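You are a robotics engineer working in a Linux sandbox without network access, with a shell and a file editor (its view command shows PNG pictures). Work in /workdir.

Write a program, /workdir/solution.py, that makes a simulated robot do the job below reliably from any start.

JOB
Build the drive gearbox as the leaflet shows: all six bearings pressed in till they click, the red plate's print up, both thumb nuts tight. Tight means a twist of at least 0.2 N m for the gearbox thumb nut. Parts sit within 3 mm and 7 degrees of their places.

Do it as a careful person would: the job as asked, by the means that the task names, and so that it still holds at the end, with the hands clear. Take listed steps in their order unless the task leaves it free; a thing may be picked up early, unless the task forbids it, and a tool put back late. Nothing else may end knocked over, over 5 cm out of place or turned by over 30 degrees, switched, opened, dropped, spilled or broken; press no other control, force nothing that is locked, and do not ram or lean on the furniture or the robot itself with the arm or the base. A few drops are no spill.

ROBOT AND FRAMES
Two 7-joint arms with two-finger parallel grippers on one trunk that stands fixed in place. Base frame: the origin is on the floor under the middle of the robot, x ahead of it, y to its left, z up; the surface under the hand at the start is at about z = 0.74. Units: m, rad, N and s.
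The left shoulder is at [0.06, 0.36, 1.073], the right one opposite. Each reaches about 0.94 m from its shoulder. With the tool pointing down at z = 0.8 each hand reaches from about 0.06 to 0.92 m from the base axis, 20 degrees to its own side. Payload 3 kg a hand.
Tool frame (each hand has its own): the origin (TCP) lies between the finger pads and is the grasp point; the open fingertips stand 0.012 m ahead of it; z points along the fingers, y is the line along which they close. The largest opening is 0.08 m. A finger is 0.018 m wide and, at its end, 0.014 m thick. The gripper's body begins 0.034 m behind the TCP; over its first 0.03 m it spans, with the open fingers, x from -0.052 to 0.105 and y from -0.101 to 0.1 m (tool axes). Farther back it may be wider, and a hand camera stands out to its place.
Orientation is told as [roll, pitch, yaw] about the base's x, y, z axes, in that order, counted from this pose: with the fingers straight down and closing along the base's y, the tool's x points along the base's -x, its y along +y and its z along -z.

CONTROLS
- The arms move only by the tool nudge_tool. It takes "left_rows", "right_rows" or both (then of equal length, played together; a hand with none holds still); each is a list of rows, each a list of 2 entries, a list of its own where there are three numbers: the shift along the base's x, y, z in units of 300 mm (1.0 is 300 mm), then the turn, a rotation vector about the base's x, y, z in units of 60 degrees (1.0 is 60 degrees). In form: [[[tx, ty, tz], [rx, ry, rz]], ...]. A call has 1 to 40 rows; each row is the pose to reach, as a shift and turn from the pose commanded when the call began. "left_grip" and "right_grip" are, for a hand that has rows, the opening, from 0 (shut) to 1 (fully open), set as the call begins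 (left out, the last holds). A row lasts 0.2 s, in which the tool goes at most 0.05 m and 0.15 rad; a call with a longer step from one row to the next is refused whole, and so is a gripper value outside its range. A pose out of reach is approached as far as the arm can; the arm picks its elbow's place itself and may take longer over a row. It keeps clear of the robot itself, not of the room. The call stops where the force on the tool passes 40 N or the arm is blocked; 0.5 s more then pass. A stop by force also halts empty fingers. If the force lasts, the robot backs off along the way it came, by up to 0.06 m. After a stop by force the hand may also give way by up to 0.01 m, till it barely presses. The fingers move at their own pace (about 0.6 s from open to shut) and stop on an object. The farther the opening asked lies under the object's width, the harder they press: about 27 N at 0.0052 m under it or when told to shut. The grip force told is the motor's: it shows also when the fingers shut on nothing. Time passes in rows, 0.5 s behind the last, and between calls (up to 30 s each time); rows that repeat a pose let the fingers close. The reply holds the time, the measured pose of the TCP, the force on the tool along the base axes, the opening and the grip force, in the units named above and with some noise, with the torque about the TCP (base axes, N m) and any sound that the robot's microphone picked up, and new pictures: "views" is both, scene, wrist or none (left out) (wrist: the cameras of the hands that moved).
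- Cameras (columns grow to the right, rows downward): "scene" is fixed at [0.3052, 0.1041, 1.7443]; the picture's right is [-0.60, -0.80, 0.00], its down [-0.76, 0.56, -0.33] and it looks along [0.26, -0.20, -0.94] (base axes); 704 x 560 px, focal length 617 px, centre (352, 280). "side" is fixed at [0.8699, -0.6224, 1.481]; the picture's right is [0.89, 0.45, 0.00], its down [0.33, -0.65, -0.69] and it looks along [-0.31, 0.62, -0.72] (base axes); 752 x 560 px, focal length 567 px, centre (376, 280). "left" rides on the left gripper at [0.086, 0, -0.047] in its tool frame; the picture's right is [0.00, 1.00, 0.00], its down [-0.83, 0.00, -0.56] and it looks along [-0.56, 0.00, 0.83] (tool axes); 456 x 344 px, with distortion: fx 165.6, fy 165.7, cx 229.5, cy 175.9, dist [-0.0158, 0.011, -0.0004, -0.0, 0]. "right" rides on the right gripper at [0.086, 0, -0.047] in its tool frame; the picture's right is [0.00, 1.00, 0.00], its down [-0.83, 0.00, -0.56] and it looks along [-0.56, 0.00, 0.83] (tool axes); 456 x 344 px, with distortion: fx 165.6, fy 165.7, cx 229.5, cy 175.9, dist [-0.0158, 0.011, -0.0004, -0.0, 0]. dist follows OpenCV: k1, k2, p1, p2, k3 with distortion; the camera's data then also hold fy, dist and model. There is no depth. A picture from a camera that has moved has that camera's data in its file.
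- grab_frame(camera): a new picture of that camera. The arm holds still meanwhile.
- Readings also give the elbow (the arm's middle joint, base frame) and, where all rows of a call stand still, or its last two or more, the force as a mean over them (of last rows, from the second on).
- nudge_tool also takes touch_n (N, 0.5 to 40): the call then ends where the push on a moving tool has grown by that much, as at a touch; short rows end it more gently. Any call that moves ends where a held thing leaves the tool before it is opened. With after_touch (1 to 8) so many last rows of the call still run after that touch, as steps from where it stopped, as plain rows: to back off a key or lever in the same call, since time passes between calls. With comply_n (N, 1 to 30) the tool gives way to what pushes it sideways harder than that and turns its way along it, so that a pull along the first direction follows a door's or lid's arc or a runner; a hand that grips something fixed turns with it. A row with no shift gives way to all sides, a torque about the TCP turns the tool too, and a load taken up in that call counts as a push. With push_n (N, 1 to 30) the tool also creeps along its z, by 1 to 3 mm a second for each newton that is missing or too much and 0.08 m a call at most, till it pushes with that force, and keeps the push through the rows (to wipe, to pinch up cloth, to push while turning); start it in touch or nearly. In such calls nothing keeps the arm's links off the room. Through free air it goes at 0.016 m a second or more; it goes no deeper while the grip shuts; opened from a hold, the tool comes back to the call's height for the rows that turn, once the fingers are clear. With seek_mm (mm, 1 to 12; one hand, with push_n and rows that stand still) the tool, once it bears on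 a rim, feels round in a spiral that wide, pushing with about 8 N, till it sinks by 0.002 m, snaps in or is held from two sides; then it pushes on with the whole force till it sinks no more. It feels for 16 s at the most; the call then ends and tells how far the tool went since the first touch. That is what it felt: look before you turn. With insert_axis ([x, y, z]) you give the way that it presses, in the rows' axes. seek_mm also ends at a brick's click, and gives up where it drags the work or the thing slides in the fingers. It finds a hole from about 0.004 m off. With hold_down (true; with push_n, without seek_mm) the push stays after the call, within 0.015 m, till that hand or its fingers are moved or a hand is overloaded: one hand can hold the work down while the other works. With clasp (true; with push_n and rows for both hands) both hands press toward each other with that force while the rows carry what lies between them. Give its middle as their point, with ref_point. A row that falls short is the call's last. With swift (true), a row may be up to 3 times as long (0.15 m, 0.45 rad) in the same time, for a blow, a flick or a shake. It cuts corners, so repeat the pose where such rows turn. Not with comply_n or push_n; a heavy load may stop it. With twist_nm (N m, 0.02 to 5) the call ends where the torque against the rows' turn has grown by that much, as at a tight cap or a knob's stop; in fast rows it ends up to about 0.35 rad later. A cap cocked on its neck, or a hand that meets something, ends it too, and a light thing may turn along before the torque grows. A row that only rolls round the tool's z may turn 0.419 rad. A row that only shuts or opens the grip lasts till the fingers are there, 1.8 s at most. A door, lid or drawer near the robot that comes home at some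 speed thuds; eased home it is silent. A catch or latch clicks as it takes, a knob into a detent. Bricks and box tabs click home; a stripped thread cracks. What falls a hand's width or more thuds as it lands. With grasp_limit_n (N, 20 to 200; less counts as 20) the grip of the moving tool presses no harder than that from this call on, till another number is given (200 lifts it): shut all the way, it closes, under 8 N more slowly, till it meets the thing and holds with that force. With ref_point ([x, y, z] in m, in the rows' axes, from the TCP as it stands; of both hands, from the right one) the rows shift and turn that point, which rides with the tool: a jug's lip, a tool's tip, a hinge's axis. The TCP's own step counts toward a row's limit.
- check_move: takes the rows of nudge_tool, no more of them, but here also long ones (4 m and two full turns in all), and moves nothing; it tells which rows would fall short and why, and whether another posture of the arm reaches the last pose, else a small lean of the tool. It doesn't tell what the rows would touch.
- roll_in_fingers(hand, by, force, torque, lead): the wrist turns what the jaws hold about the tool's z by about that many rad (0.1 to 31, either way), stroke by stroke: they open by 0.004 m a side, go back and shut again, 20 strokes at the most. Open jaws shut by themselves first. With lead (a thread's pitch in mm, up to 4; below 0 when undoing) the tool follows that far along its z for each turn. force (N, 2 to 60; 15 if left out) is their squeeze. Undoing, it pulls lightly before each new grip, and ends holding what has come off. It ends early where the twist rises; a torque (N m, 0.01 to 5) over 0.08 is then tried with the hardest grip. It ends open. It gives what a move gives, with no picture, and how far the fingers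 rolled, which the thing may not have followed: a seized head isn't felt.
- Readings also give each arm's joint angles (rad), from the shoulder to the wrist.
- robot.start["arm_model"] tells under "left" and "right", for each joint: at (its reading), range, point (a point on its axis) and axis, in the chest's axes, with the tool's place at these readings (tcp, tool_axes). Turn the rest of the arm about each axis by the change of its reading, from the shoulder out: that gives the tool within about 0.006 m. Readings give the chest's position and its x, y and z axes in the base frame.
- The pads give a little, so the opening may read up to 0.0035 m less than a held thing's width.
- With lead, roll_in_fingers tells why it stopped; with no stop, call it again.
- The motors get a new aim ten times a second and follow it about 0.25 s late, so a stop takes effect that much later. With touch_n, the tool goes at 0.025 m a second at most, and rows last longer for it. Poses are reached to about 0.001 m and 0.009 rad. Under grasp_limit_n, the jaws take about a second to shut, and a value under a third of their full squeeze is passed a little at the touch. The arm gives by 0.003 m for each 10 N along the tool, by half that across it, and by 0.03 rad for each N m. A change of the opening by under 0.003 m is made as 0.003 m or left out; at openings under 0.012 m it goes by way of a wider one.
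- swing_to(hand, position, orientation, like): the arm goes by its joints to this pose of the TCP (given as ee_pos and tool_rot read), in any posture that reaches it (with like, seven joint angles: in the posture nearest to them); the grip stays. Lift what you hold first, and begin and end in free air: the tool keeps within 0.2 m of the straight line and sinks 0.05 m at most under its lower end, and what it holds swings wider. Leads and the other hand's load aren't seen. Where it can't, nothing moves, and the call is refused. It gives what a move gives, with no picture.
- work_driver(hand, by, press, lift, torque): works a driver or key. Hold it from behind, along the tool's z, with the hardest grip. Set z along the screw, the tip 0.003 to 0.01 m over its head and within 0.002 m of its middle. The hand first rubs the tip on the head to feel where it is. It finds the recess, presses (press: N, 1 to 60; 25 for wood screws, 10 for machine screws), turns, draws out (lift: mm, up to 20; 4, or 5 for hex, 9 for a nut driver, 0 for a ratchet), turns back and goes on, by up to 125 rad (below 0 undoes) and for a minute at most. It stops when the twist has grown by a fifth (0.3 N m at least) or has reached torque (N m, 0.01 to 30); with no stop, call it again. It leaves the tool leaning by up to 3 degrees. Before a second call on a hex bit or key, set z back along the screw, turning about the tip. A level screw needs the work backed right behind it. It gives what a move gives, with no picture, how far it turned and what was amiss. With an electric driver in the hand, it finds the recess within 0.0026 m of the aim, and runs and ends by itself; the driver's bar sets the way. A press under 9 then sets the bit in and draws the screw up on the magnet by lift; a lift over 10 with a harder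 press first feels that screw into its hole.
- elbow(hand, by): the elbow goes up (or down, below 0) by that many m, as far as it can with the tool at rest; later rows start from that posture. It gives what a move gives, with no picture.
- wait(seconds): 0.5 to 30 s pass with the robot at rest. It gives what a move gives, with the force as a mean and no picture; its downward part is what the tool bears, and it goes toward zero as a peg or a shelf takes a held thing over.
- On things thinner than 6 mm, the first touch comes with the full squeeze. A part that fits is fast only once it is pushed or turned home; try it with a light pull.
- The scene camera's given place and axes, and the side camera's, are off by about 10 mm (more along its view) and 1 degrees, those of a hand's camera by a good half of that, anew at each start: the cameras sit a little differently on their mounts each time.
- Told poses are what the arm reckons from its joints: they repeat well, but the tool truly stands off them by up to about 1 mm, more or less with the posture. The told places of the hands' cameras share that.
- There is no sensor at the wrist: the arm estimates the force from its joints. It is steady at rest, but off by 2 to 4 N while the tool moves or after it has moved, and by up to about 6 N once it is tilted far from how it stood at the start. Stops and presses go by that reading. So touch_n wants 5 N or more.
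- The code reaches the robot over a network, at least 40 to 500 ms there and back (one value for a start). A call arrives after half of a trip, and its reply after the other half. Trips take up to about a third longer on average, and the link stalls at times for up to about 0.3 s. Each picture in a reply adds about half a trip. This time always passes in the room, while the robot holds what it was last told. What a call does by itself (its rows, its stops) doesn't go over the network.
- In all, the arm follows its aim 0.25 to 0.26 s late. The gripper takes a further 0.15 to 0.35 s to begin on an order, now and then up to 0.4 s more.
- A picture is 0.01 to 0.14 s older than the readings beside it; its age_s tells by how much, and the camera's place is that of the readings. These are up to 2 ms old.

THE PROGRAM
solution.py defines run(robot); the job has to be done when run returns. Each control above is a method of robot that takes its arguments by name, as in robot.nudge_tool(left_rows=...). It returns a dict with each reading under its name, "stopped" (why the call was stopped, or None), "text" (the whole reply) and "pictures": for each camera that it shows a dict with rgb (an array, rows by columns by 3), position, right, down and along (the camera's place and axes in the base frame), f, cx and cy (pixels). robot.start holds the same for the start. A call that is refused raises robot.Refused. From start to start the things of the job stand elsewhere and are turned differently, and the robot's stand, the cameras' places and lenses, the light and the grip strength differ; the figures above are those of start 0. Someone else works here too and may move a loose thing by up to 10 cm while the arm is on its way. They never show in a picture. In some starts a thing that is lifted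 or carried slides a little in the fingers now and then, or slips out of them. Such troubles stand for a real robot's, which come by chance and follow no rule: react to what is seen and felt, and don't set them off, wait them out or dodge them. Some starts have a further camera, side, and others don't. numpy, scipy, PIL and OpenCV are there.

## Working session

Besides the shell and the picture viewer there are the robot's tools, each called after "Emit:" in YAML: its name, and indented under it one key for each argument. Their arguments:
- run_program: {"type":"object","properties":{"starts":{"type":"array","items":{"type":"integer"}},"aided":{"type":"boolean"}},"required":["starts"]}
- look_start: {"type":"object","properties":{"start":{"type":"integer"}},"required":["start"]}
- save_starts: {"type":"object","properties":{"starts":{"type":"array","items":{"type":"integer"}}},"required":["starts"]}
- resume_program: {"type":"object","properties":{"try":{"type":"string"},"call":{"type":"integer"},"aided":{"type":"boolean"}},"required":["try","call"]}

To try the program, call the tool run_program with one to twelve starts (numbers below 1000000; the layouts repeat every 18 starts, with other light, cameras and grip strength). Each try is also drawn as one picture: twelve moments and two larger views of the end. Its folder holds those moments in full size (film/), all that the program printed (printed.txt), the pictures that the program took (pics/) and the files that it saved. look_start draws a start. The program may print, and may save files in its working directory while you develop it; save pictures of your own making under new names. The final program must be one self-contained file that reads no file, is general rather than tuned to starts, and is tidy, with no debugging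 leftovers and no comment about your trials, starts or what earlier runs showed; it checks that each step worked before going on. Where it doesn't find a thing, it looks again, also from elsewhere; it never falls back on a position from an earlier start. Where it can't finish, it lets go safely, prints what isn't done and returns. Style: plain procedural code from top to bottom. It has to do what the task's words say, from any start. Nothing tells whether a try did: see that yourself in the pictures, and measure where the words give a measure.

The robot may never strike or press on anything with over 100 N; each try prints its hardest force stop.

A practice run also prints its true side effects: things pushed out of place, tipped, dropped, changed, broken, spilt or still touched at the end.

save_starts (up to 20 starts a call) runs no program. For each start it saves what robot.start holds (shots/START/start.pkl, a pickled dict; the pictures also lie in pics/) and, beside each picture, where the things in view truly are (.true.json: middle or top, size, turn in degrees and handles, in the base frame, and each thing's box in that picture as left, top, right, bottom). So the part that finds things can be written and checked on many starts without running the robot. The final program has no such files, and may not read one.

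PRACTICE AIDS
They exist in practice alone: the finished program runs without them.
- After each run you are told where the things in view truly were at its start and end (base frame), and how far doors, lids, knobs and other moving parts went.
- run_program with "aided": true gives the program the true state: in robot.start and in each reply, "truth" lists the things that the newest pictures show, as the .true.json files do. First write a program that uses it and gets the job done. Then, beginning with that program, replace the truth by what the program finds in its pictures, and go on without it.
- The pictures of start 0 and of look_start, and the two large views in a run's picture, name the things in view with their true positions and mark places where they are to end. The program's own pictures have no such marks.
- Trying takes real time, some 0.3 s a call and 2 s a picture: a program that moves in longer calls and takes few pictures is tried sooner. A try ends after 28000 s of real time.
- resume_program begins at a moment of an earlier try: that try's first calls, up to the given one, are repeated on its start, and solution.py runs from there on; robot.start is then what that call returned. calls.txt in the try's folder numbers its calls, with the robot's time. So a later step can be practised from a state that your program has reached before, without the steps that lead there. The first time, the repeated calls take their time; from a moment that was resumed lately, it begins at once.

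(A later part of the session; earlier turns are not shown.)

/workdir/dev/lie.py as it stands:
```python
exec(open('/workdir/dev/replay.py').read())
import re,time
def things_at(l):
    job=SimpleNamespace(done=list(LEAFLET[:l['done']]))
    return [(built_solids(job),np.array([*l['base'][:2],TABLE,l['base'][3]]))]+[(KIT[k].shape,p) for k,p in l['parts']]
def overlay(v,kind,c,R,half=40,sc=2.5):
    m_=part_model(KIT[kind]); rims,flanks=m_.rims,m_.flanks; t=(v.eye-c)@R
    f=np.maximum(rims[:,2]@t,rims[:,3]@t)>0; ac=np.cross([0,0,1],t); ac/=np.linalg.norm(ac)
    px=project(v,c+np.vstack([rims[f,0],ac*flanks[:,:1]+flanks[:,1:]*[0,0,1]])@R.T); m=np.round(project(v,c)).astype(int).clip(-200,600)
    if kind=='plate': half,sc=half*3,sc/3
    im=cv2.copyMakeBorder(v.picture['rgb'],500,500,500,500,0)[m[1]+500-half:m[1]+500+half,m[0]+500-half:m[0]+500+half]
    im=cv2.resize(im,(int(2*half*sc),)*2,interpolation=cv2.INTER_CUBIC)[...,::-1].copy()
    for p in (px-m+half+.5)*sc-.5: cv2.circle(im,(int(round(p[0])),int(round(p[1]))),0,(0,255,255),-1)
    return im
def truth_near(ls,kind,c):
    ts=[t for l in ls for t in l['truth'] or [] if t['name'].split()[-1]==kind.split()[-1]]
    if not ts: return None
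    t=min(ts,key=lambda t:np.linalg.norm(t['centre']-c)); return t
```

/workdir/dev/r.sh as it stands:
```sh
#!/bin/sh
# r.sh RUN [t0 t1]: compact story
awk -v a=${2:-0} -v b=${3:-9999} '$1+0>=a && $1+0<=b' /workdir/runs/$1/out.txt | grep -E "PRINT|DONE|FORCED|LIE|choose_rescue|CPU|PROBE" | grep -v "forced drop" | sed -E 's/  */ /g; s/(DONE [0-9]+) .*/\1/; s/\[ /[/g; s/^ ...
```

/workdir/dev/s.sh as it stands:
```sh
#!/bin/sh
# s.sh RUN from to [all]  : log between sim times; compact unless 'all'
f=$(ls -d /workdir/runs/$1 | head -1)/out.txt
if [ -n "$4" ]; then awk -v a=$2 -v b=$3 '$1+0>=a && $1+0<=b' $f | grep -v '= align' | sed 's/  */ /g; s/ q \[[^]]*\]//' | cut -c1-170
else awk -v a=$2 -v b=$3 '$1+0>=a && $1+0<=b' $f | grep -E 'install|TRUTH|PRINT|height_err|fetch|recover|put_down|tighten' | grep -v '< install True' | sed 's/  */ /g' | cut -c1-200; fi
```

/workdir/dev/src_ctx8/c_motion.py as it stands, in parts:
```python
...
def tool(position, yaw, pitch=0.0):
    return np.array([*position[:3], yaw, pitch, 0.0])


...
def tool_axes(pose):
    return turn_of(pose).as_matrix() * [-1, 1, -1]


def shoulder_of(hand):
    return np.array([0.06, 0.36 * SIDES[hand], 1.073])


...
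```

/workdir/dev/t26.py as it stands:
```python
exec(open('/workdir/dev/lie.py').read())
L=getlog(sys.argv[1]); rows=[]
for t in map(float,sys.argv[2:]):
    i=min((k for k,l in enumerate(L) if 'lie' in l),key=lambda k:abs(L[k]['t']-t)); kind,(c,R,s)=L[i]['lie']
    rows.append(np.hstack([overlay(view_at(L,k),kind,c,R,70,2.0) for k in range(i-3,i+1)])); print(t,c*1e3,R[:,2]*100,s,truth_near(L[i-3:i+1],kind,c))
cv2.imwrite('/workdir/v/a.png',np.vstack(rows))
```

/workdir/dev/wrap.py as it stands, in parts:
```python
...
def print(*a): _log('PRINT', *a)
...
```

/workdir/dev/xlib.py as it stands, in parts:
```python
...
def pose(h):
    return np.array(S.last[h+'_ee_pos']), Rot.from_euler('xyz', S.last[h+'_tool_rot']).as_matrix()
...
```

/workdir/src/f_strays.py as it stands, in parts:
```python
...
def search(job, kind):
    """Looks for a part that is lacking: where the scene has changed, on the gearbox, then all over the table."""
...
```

```bash
cd /workdir; for s in 214 215; do echo == $s; W=125 dev/r.sh 026_start$s | sed 's/ 0\. \] final/] f/'; done; dev/s.sh 026_start212 894 950 all | cut -c1-200
```

```text
== 214
90 PRINT SCRIPT drop plate
112 PRINT SCRIPT drop plate
128 FORCED plate 1
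149 LIE plate [672.7 338. 781.8] tilt 24 score 1.03 [([0.67, 0.34, 0.781], 24, -46.0)]
166 LIE plate [668. 342.7 779.8] tilt 25 score 1.08 [([0.67, 0.34, 0.781], 24, -46.0)]
166 = rescue -> left[680.5 329.2 791.3 -2393.7 0.] f 0.02 c2.7
225 LIE plate [641.6 408.1 742.7] tilt 1 score 1.36 [([0.644, 0.407, 0.743], 0, -21.0)]
241 LIE plate [641.7 408.1 743. ] tilt 1 score 1.34 [([0.644, 0.407, 0.743], 0, -21.0)]
241 PRINT SCRIPT flip nut
263 LIE nut [542.3 308.7 747. ] tilt 176 score 1.18 []
263 = rescue -> left[542.3 308.7 757.5 -619.4 -523.6] f 1.08 c3.8
310 LIE nut [415.6 387.1 747.1] tilt 176 score 1.18 []
310 = rescue -> left[415.6 387.1 757.6 -1150.9 -523.6] f 1.08 c3.8
357 LIE nut [396.8 420.1 746.9] tilt 175 score 1.20 []
357 = rescue -> left[396.8 420.1 757.4 -673. -523.6] f 1.08 c3.7
375 PRINT Step 1: stopped in row 7 (left hand): the held thing left the tool
394 LIE nut [394.7 425.4 746.9] tilt 175 score 1.21 []
394 = rescue -> left[394.7 425.4 757.4 -897.4 -523.6] f 1.08 c4.1
441 LIE nut [371.6 426.9 753. ] tilt 89 score 1.24 []
441 = rescue -> left[371.6 426.9 756. -610.2 -261.8] f 0.85 c1.4
490 LIE nut [381. 435.9 747.7] tilt 1 score 1.18 []
490 PRINT SCRIPT unflip nut
511 LIE nut [381.2 435.7 747.8] tilt 179 score 1.20 []
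511 = rescue -> left[381.2 435.7 758.3 -741.6 -523.6] f 1.08 c3.9
558 LIE nut [371.2 446.6 753. ] tilt 87 score 1.24 []
558 = rescue -> left[371.2 446.6 756. -555.2 -261.8] f 0.85 c1.2
607 LIE nut [382.1 439.5 746.8] tilt 5 score 1.20 []
607 PRINT SCRIPT drop long shaft
622 FORCED long shaft 1
645 LIE long shaft [728.6 286. 780.1] tilt 1 score 0.62 [([0.728, 0.286, 0.78], 1, -104.0)]
661 LIE long shaft [728.3 286.1 780.3] tilt 0 score 0.67 [([0.728, 0.286, 0.78], 1, -104.0)]
661 PRINT SCRIPT flip bearing
683 LIE bearing [457. 258.4 744.6] tilt 180 score 0.97 [([0.457, 0.258, 0.745], 0, 88.0)]
683 = rescue -> left[457. 258.4 755.8 -76.3 -261.8] f 1.08 c4.2
730 LIE bearing [395. 302.7 744.6] tilt 180 score 0.95 [([0.395, 0.302, 0.745], 0, 90.0)]
730 = rescue -> left[395. 302.7 755.8 -1154.8 -261.8] f 1.08 c4.2
778 LIE bearing [396.1 305.8 744.6] tilt 180 score 0.96 [([0.396, 0.305, 0.745], 0, 144.0)]
778 = rescue -> left[396.1 305.8 755.8 -2623.3 -261.8] f 1.08 c4.2
826 LIE bearing [395.7 304.6 744.6] tilt 180 score 0.96 [([0.396, 0.304, 0.745], 0, -75.0)]
826 = rescue -> left[395.7 304.6 755.8 -287.3 -261.8] f 1.08 c4.2
874 LIE bearing [391.1 305.7 744.7] tilt 180 score 0.96 [([0.391, 0.305, 0.745], 0, -63.0)]
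874 = rescue -> left[391.1 305.7 755.8 -1643.4 -261.8] f 1.08 c4.2
920 LIE bearing [410. 302. 754.9] tilt 102 score 0.89 [([0.41, 0.302, 0.755], 75, 57.0)]
920 = rescue -> left[410. 302. 761.9 -200.5 -261.8] f 0.85 c1.8
971 LIE bearing [418.9 301. 744.6] tilt 1 score 0.91 [([0.419, 0.301, 0.744], 180, 137.0)]
971 PRINT SCRIPT unflip bearing
993 LIE bearing [419. 300.8 744.6] tilt 178 score 0.90 [([0.419, 0.301, 0.744], 180, 137.0)]
993 = rescue -> left[419. 300.8 755.8 -626.9 -261.8] f 1.08 c4.1
1019.4 PRINT Step 1: the arm fell short.
1020.2 PRINT Step 1: the arm fell short.
1020.9 PRINT Step 1: the arm fell short.
1021.7 PRINT Step 1: the arm fell short.
1022.5 PRINT Step 1: the arm fell short.
1023.3 PRINT Step 1: the arm fell short.
1024.0 PRINT Step 1: the arm fell short.
1024.8 PRINT Step 1: the arm fell short.
1025.6 PRINT Step 1: the arm fell short.
1026.3 PRINT Step 1: the arm fell short.
1027.3 PRINT Step 1: the arm fell short.
1029.0 PRINT Step 1: the arm fell short.
1032.3 PRINT Step 1: the arm fell short.
1034.1 PRINT Step 1: the arm fell short.
1035.8 PRINT Step 1: the arm fell short.
1037.6 PRINT Step 1: the arm fell short.
1039.3 PRINT Step 1: the arm fell short.
1041.0 PRINT Step 1: the arm fell short.
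1042.8 PRINT Step 1: the arm fell short.
1044.5 PRINT Step 1: the arm fell short.
1046.3 PRINT While clearing the hands: the arm fell short.
1048.1 PRINT While clearing the hands: the arm fell short.
1049.8 PRINT While clearing the hands: the arm fell short.
1049.8 PRINT Not done: bearing at IN.
1049.8 PRINT Not done: bearing at MID.
1049.8 PRINT Not done: bearing at OUT.
1049.8 PRINT Not done: short shaft at IN.
1049.8 PRINT Not done: short shaft at MID.
1049.8 PRINT Not done: long shaft at OUT.
1049.8 PRINT Not done: small black gear at IN.
1049.8 PRINT Not done: large black gear at MID.
1049.8 PRINT Not done: spacer at OUT.
1049.8 PRINT Not done: spacer at IN.
1049.8 PRINT Not done: small bronze gear at MID.
1049.8 PRINT Not done: large bronze gear at OUT.
1049.8 PRINT Not done: standoff at IN stud.
1049.8 PRINT Not done: standoff at OUT stud.
1049.8 PRINT Not done: plate at MID.
1049.8 PRINT Not done: bearing at IN.
1049.8 PRINT Not done: bearing at MID.
1049.8 PRINT Not done: bearing at OUT.
1049.8 PRINT Not done: nut at IN stud.
1049.8 PRINT Not done: nut at OUT stud.
1049.8 CPU 118
== 215
101 PRINT SCRIPT drop plate
116 FORCED plate 1
142 LIE plate [743.5 114.3 756.3] tilt 0 score 1.16 [([0.744, 0.111, 0.757], 0, -90.0)]
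142 PRINT SCRIPT flip nut
167 LIE nut [463.8 386.5 746.4] tilt 173 score 1.09 []
167 = rescue -> left[463.8 386.5 756.9 -970.2 -523.6] f 1.08 c3.7
219 LIE nut [389.8 346.5 752.7] tilt 88 score 1.12 []
219 = rescue -> left[389.8 346.5 755.8 -860.7 -261.8] f 0.85 c1.2
273 LIE nut [380.6 338.9 748. ] tilt 0 score 1.06 []
273 PRINT SCRIPT unflip nut
298 LIE nut [380.7 338.9 748.2] tilt 179 score 1.06 []
298 = rescue -> left[380.7 338.9 758.7 -2118.8 -523.6] f 1.08 c3.9
314 PRINT Step 1: stopped in row 3 (left hand): the held thing left the tool
339 LIE nut [379.1 340.3 748.1] tilt 179 score 1.06 []
339 = rescue -> left[379.1 340.3 758.6 -1370.8 -523.6] f 1.08 c4.0
395 LIE nut [352.2 329.9 752.8] tilt 89 score 1.14 []
395 = rescue -> left[352.2 329.9 755.8 -945.1 0.] f 0.85 c1.5
449 LIE nut [365. 335.2 746.5] tilt 5 score 1.09 []
449 PRINT SCRIPT drop long shaft
466 FORCED long shaft 1
494 LIE long shaft [672. 256.1 746.5] tilt 90 score 0.77 [([0.673, 0.256, 0.746], 90, 174.0)]
494 = rescue -> left[672. 256.1 757. -3262.7 0.] f 0.00 c10.8
550 LIE long shaft [719.8 421.7 745.9] tilt 90 score 0.70 [([0.719, 0.421, 0.746], 90, -63.0)]
550 = rescue -> left[716.2 419.9 756.7 -2675.4 -523.6] f 1.04 c0.9
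606 LIE short shaft [654. 243.3 746.5] tilt 89 score 0.76 [([0.655, 0.243, 0.746], 90, -28.0)]
606 = rescue -> left[651.7 238.8 753.9 -2051.4 0.] f 0.02 c4.2
657 LIE short shaft [502.9 305.2 745.6] tilt 90 score 0.62 [([0.503, 0.305, 0.746], 90, -32.0)]
676 LIE short shaft [554.8 452. 765.1] tilt 0 score 0.41 [([0.555, 0.451, 0.773], 0, 87.0)]
696 LIE short shaft [545.4 37.8 760.7] tilt 84 score 0.40 []
696 = rescue -> left[500.2 301. 756.7 1009.3 -523.6] f 1.04 c1.2
755 LIE short shaft [408.9 277.8 763.8] tilt 179 score 0.61 [([0.409, 0.278, 0.764], 180, -19.0)]
773 LIE short shaft [554.7 451.8 764.7] tilt 0 score 0.43 [([0.555, 0.451, 0.773], 0, 87.0)]
794 LIE short shaft [534.6 49.7 752.7] tilt 63 score 0.31 []
822 LIE long shaft [554.7 451.8 773.6] tilt 1 score 0.60 [([0.555, 0.451, 0.773], 0, 87.0)]
843 LIE long shaft [544.3 28.8 760.4] tilt 96 score 0.33 []
864 LIE long shaft [647.1 277.1 781.4] tilt 177 score 0.28 []
864 PRINT SCRIPT flip bearing
892 LIE bearing [360.5 121.6 744.4] tilt 178 score 0.89 [([0.361, 0.121, 0.745], 0, 7.0)]
892 = rescue -> left[360.5 121.6 755.8 -1477.4 -261.8] f 1.08 c4.2
947 LIE bearing [347. 145.2 744.3] tilt 179 score 0.91 [([0.361, 0.121, 0.745], 0, 7.0)]
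947 = rescue -> left[347. 145.2 755.8 -3489.3 -261.8] f 1.08 c4.2
1002.6 LIE bearing [348.1 142.6 744.4] tilt 179 score 0.89 [([0.361, 0.121, 0.745], 0, 7.0)]
1002.6 = rescue -> left[348.1 142.6 755.8 -548.1 -261.8] f 1.08 c4.2
1057.7 LIE bearing [347.8 142.3 744.8] tilt 180 score 0.90 [([0.361, 0.121, 0.745], 0, 7.0)]
1057.7 = rescue -> left[347.8 142.3 756.7 -1295. -523.6] f 1.08 c3.9
1102.5 CPU 125
 894.0 # picture 123 right call 530
 894.0 LIE bearing [ 384.8 -322. 744.7] tilt 179 head 107 score 0.98 []
 894.0 < look_for (0.9756 [ 384.8 -322. 744.7] arr)
 894.0 > retrieve bearing [ 384.8 -322. 744.7] arr
 894.0 > rescue bearing [ 384.8 -322. 744.7] arr
 894.0 = choose_rescue bearing [ 384.8 -322. 744.7] -> right[ 384.8 -322. 755.8 -1281.3 -261.8 0. ] final 1.08 c4.2
 894.0 . r 30 [ 385.3 -321.5 850.3] [ -5. -257. -1278.] F [ 1.2 3.1 -2.1] T-0.20 w38.9 g0 
 903.9 . r 5 [ 385.6 -321.5 771.7] [ -5. -258. -1276.] F [ 0.3 1.8 -2.2] T0.11 w38.9 g0 
 905.5 . r 9 {'touch_n': 7} [ 385.2 -321. 758.6] [ -5. -255. -1276.] F [ 1. 1.5 -2.5] T0.08 w38.9 g0 
 907.9 . r 2 [ 385.2 -321.1 758.7] [ -5. -255. -1276.] F [ 1.2 1.6 -2.6] T0.07 w38.9 g0 
 908.9 . r 2 [ 385.6 -320.9 755.7] [ -5. -257. -1276.] F [ 1.2 1.8 -2.6] T-0.07 w38.9 g0 
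 910.0 . r 2 [ 385.5 -321. 755.7] [ -5. -255. -1276.] F [ 1. 1.7 -2.3] T-0.06 w30.2 g36 
 911.4 > put_down 1.082
 911.4 . r 3 [ 384.7 -320.9 773.3] [ -7. -255. -1274.] F [ 0. 1.7 -2.1] T0.11 w30.2 g36 
 912.6 = free_place 1.082 -> [ 360. -340. 767.8 -733.4 1082.1 0. ]
 912.6 . r 8 [ 360.5 -339.8 789.6] [ -3. 5. -736.] F [ 2. 0.8 -1.3] T-0.04 w30.2 g36 
 915.3 . r 9 [ 360.7 -339.9 790.1] [ -2. 1086. -737.] F [ 3.1 -1.2 -2.9] T0.02 w30.2 g36 
 917.7 . r 16 {'touch_n': 7} [ 360.4 -339.6 766.5] [ -5. 1084. -738.] F [ 3.6 -1.2 -1.2] T0.36 w30.2 g36 
 921.5 > let_go
 921.5 . r 4 [ 360.5 -339.5 766.6] [ -3. 1084. -733.] F [ 3.4 -1.4 -0.9] T0.14 w39.4 g0 
 923.3 . r 4 [ 360.6 -339.2 796.1] [ -5. 1084. -733.] F [ 2.9 -1. -2.6] T-0.02 w39.4 g0 
 924.7 < put_down [ 360.4 -339.6 740. -2398.3]
 924.7 . r 4 [ 360.5 -339.7 860.2] [ -5. 1082. -733.] F [ 3.5 -0.8 -1.7] T0.15 w39.4 g0 
 926.1 > search bearing
 926.1 . r 4 [ 360.5 -339.8 979.9] [ -5. 1082. -733.] F [ 2.9 -0.9 -3. ] T-0.21 w39.4 g0 
 927.7 . r 0 [ 300. -529.8 999.8] [-2. 0. 0.] F [0.7 0.6 0.3] T0.13 w39.4 g0 
 931.5 # picture 124 scene call 546
 931.5 = new_places bearing -> ([ 340.8 -323.6 752. ])
 931.5 > look_for bearing [ 340.8 -323.6 752. ] 0.035
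 931.5 . l 19 [ 341.6 -203.2 850. ] [ 9. 0. -146.] F [ 0.7 -0.9 0. ] T0.05 w0.0 g28 ['left hand out of reach, approached as far as the arm can: row 16 (row 16: the arm wo
 936.0 PRINT Step 1: the arm fell short.
 936.0 > recover
 936.0 . l 1 [ 341.5 -203.1 861. ] [ 3. 0. -147.] F [ 1. -0.6 -1.9] T-0.15 w0.0 g28 
 936.8 > search bearing
 936.8 . l 4 [ 340.7 -203.7 981.5] [ 2. -2. -147.] F [-0.2 -1.2 -1.5] T-0.11 w0.0 g28 
 938.2 . l 0 [299.9 529.4 999.3] [-2. -3. 5.] F [ 1. -0.5 0. ] T0.11 w0.0 g28 
 941.9 # picture 125 scene call 551
 941.9 = new_places bearing -> ([ 340.8 -323.6 752. ])
 941.9 > look_for bearing [ 340.8 -323.6 752. ] 0.035
 941.9 . l 19 [ 340.8 -204.3 851.6] [ 5. 4. -145.] F [ 0. -0.2 0.3] T0.02 w0.0 g28 ['left hand out of r']
 948.0 PRINT Step 1: the arm fell short.
 948.0 > recover
 948.0 . l 1 [ 340.9 -204.1 860.2] [ 5. 4. -145.] F [ 0.5 -0.1 -1.1] T-0.04 w0.0 g28 
 948.8 > search bearing
 948.8 . l 4 [ 341.3 -204.3 979.5] [ 7. 4. -145.] F [ 1.2 -0.9 -1.5] T0.00 w0.0 g28 
```

```bash
cd /workdir; awk '$1+0>=993 && $1+0<=1022' runs/026_start214/out.txt | sed 's/  */ /g' | cut -c1-420 | grep -v "= align" | tail -22; grep -h "out of reach" runs/026_start212/out.txt | head -2 | sed 's/.*\[.left/left/' | cut -c1-400; grep -h -B1 "fell short" runs/026_start213/out.txt | head -1 |sed 's/  */ /g'| cut -c1-450
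```

```text
1006.9 . l 3 [419.4 301.2 773.8] [ -5. -260. -628.] F [ 0.2 0.9 -2.9] T0.03 w27.2 g41 q [ 0.3 2.1 -0. -2.5] 
1008.3 = free_place 1.082 -> [ 420. 300. 767.8 -165.1 1082.1 0. ]
1008.3 . l 7 [419.9 300. 789.1] [ -3. 2. -164.] F [-0.7 3.3 -1.2] T0.01 w27.2 g41 q [ 0.8 2.3 -0.5 -2.3] 
1010.6 . l 9 [419.7 300.8 789.1] [ -7. 117. -168.] F [ 0.6 2.2 -0.4] T0.13 w27.2 g41 q [ 0.3 2.9 -0.6 -2.9] ['left hand out of reach, approached as far as the arm can: row 2 (row 2: joint 5, 6 at its end (1 is at the shoulder); short by 0.001 m and 0.157 rad)']
1011.7 . l 16 {'touch_n': 7} [419.7 300.6 765.9] [ -5. 115. -167.] F [-0.6 0.9 0.4] T0.13 w27.2 g41 q [ 0.4 2.6 -0.6 -2.7] 
1015.5 > let_go
1015.5 . l 4 [419.6 300.4 765. ] [ -5. 115. -167.] F [-0.1 1. 1.6] T0.17 w36.2 g0 q [ 0.4 2.6 -0.6 -2.7] 
1017.3 . l 3 [419.6 300.3 782.2] [ -5. 115. -167.] F [-0.1 1.7 -0.8] T0.08 w36.2 g0 q [ 0.4 2.8 -0.6 -2.8] 
1018.4 < put_down [ 419.7 300.6 740. -368.7]
1018.4 . l 5 [418.2 300.6 796. ] [ -4. 108. -168.] F [ 0.4 2.2 -1.6] T0.17 w36.2 g0 q [ 0.3 2.9 -0.6 -2.9] ['left hand out of r']
1019.4 PRINT Step 1: the arm fell short.
1019.4 > recover
1019.4 . l 4 [416.8 300.3 802.9] [ -2. 101. -169.] F [-1.3 2.2 -1. ] T0.04 w36.2 g0 q [ 0.3 2.9 -0.6 -2.9] ['left hand out of r']
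1020.2 PRINT Step 1: the arm fell short.
1020.2 > recover
1020.2 . l 4 [415.5 301.3 809.1] [ 0. 93. -167.] F [-0.4 1.3 0.5] T0.02 w36.2 g0 q [ 0.3 2.9 -0.6 -2.9] ['left hand out of r']
1020.9 PRINT Step 1: the arm fell short.
1020.9 > recover
1020.9 . l 4 [415.2 301.1 813.7] [ -3. 84. -168.] F [-0.4 0.4 -0.9] T0.02 w36.2 g0 q [ 0.3 2.9 -0.6 -2.9] ['left hand out of r']
1021.7 PRINT Step 1: the arm fell short.
1021.7 > recover
1021.7 . l 3 [413.4 301.4 820.7] [ 0. 75. -168.] F [-1.6 0.3 0. ] T0.07 w36.2 g0 q [ 0.3 2.9 -0.6 -2.9] ['left hand out of r']
 723.6          . r 3  [ 400.1 -338.5  778.4] [ -14.  -89. -339.] F [ 0.8  2.2 -0.8] T0.10 w30.5 g36 q [ 2.9 -0.4 -0.1  0.7] ['right hand out of reach, approached as far as the arm can: row 2 (row 2: joint 1, 3 at its end (1 is at the shoulder); short by 0.001 m and 0.087 rad)']
left hand out of reach, approached as far as the arm can: row 16 (row 16: the arm would meet the other arm; short by 0.01 m and 0.0 rad)']
 879.4 . l 5 [360.6 -23.8 844. ] [ 9. -236. 225.] F [ 0. -0.9 -0.5] T-0.14 w38.8 g0 q [-2. -1.3 0.8 2.1] ['left hand out of r']
```

```bash
cd /workdir; cat > dev/t32.py <<'E'
exec(open('/workdir/dev/lie.py').read())
rows=[]
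for f in glob.glob('/workdir/runs/02[56]_*/out.txt'):
    for l in open(f):
        m=re.search(r' \. ([lr]) \d+ .*?\[([^]]*)\] \[([^]]*)\] F .* q \[([^]]*)\]',l)
        if m:
            p,r,q=(np.array(m[k].split(),float) for k in (2,3,4)); rows.append((1 if m[1]=='l' else -1,*p/1e3,*r[::-1]/1e3,*q))
R=np.array(rows); print(len(R))
def bend(hand,pose):
    axis=tool_axes(pose)[:,2]; flange=pose[:3]-0.207*axis-shoulder_of(hand)
    outward=flange[:2]/np.hypot(*flange[:2]); lean=np.arctan2(axis[:2]@outward,-axis[2])
    r,z=np.hypot(*flange[:2])-0.088*np.cos(lean),flange[2]-0.088*np.sin(lean)
    d=np.hypot(r,z); return np.pi/2+np.arctan2(z,r)-np.arccos(np.clip((0.393**2+d*d-0.327**2)/(2*0.393*d),-1,1))-lean, lean, np.hypot(*flange[:2])
B=np.array([bend('left' if r[0]>0 else 'right',r[1:7]) for r in R[::3]]); R=R[::3]
ok=(abs(R[:,7])<0.25)&(abs(R[:,8])<0.25)
for lo in np.arange(-0.6,1.6,0.2):
    s=ok&(B[:,0]>=lo)&(B[:,0]<lo+0.2)
    if s.any(): print('%.1f n %d q6-b %.2f +- %.2f'%(lo,s.sum(),np.mean(R[s,9]-B[s,0]),np.std(R[s,9]-B[s,0])))
for lo in np.arange(-0.6,1.6,0.1):
    s=(B[:,0]>=lo)&(B[:,0]<lo+0.1)
    if s.any(): print('%.1f n %d  |q5|>1.5: %d  |q3|>1.5: %d pitched %d'%(lo,s.sum(),(abs(R[s,8])>1.5).sum(),(abs(R[s,7])>1.5).sum(),(abs(R[s,5])>0.1).sum()))
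for r in (0.3,0.35,0.4,0.45,0.5,0.6,0.7): print(r,[round(bend('left',tool([0.06+r,0.36,z],0,p))[0],2) for z in (0.757,0.86) for p in (0,-0.52,1.08)])
E
python dev/t32.py
```

```text
9222
0.2 n 3 q6-b -0.21 +- 0.03
0.4 n 51 q6-b -0.22 +- 0.03
0.6 n 136 q6-b -0.21 +- 0.03
0.8 n 147 q6-b -0.20 +- 0.03
1.0 n 167 q6-b -0.19 +- 0.03
1.2 n 19 q6-b -0.21 +- 0.03
-0.5 n 2  |q5|>1.5: 2  |q3|>1.5: 2 pitched 2
-0.4 n 4  |q5|>1.5: 2  |q3|>1.5: 0 pitched 4
-0.3 n 20  |q5|>1.5: 7  |q3|>1.5: 3 pitched 20
-0.2 n 28  |q5|>1.5: 16  |q3|>1.5: 3 pitched 28
-0.1 n 23  |q5|>1.5: 8  |q3|>1.5: 2 pitched 23
-0.0 n 24  |q5|>1.5: 6  |q3|>1.5: 8 pitched 22
0.1 n 19  |q5|>1.5: 4  |q3|>1.5: 9 pitched 16
0.2 n 16  |q5|>1.5: 0  |q3|>1.5: 3 pitched 9
0.3 n 29  |q5|>1.5: 3  |q3|>1.5: 7 pitched 7
0.4 n 171  |q5|>1.5: 2  |q3|>1.5: 24 pitched 7
0.5 n 212  |q5|>1.5: 7  |q3|>1.5: 40 pitched 10
0.6 n 607  |q5|>1.5: 6  |q3|>1.5: 86 pitched 29
0.7 n 373  |q5|>1.5: 0  |q3|>1.5: 44 pitched 12
0.8 n 492  |q5|>1.5: 4  |q3|>1.5: 33 pitched 17
0.9 n 350  |q5|>1.5: 5  |q3|>1.5: 50 pitched 21
1.0 n 238  |q5|>1.5: 2  |q3|>1.5: 13 pitched 11
1.1 n 219  |q5|>1.5: 0  |q3|>1.5: 12 pitched 6
1.2 n 129  |q5|>1.5: 0  |q3|>1.5: 1 pitched 9
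1.3 n 15  |q5|>1.5: 0  |q3|>1.5: 1 pitched 4
1.4 n 8  |q5|>1.5: 0  |q3|>1.5: 2 pitched 8
1.5 n 20  |q5|>1.5: 0  |q3|>1.5: 0 pitched 20
0.3 [np.float64(0.12), np.float64(-0.91), np.float64(1.57), np.float64(0.56), np.float64(-0.44), np.float64(1.77)]
0.35 [np.float64(0.22), np.float64(-0.74), np.float64(1.68), np.float64(0.58), np.float64(-0.35), np.float64(1.85)]
0.4 [np.float64(0.31), np.float64(-0.59), np.float64(1.79), np.float64(0.61), np.float64(-0.27), np.float64(1.94)]
0.45 [np.float64(0.4), np.float64(-0.46), np.float64(1.91), np.float64(0.66), np.float64(-0.19), np.float64(2.04)]
0.5 [np.float64(0.49), np.float64(-0.35), np.float64(2.05), np.float64(0.72), np.float64(-0.11), np.float64(2.17)]
0.6 [np.float64(0.69), np.float64(-0.13), np.float64(2.46), np.float64(0.87), np.float64(0.05), np.float64(2.6)]
0.7 [np.float64(0.92), np.float64(0.09), np.float64(2.48), np.float64(1.06), np.float64(0.24), np.float64(2.61)]
```

```bash
cd /workdir
python dev/t26.py 026_start212 476 492; dev/s.sh 026_start212 455 495 all | grep -v "picture\| l 1 " | cut -c1-150
```

```text
476.0 [782.6 169.6 773.6] [  0.4  -0.3 100. ] 0.7660818453325873 {'name': 'long gear shaft', 'centre': [0.783, 0.169, 0.773], 'size': [0.015, 0.013, 0.066], 'yaw': -72.0, 'tilt': 0, 'foot_top_z': [0.74, 0.806]}
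492.0 [783.4 170.1 772.1] [  2.8   2.8 -99.9] 0.3757398631031117 {'name': 'long gear shaft', 'centre': [0.783, 0.169, 0.773], 'size': [0.015, 0.013, 0.066], 'yaw': -72.0, 'tilt': 0, 'foot_top_z': [0.74, 0.806]}
 455.1 > search long shaft
 455.1 . l 4 [732.1 173.6 978.9] [ 0. 5. -2272.] F [ 0.9 -1.3 -0.9] T-0.02 w21.3 g0 
 456.5 . l 0 [299.9 529.9 999.7] [ 2. 2. -3.] F [1.3 0.3 1.3] T0.15 w21.3 g0 
 459.6 = new_places long shaft -> ([806.2 176.3 752. ])
 459.6 > look_for long shaft [806.2 176.3 752. ] 0.035
 459.6 . l 15 [806.4 176.2 836.1] [ -4. -4. 759.] F [-0.9 0. -0.7] T-0.04 w0.0 g25 
 464.7 . l 10 [806.1 176.3 829.9] [ 0. -2. -438.] F [-0.8 1. 0.3] T0.12 w0.0 g26 
 468.4 . l 10 [806.5 177.1 830.7] [ -4. 0. -1639.] F [-0.9 -1.4 0.6] T-0.06 w0.0 g26 
 472.0 . l 13 [806.5 176.7 830.2] [ -5. -4. -2838.] F [-1. -0.4 0.2] T0.02 w0.0 g26 
 476.2 LIE long shaft [782.6 169.6 773.6] tilt 0 head -39 score 0.77 [([0.783, 0.169, 0.773], 0, -72.0)]
 476.2 . l 2 [782.4 169.4 849.2] [ -3. -2. -2854.] F [ 0.4 -0.6 0.1] T0.01 w0.0 g26 
 481.3 . l 10 [782.1 169.5 848.7] [ -3. -5. -1653.] F [ 0.3 -0.1 1.1] T0.16 w0.0 g26 
 484.9 . l 10 [782.8 169.4 849. ] [ -2. 3. -452.] F [ 0.2 -0.1 0.3] T0.11 w0.0 g26 
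 488.6 . l 10 [782.3 169.3 849. ] [ -2. 2. 749.] F [ 0. -0.7 -0.1] T-0.05 w0.0 g25 
 492.2 LIE long shaft [783.4 170.1 772.1] tilt 178 head 46 score 0.38 [([0.783, 0.169, 0.773], 0, -72.0)]
 492.2 < look_for (0.3757 [783.4 170.1 772.1] arr)
 492.2 > look_for long shaft [643.6 -53. 738.6] 0.12
 492.2 . l 7 [643.3 -53. 865.6] [ 0. -3. 382.] F [ 0.5 -0.1 0.6] T0.00 w0.0 g25 
```

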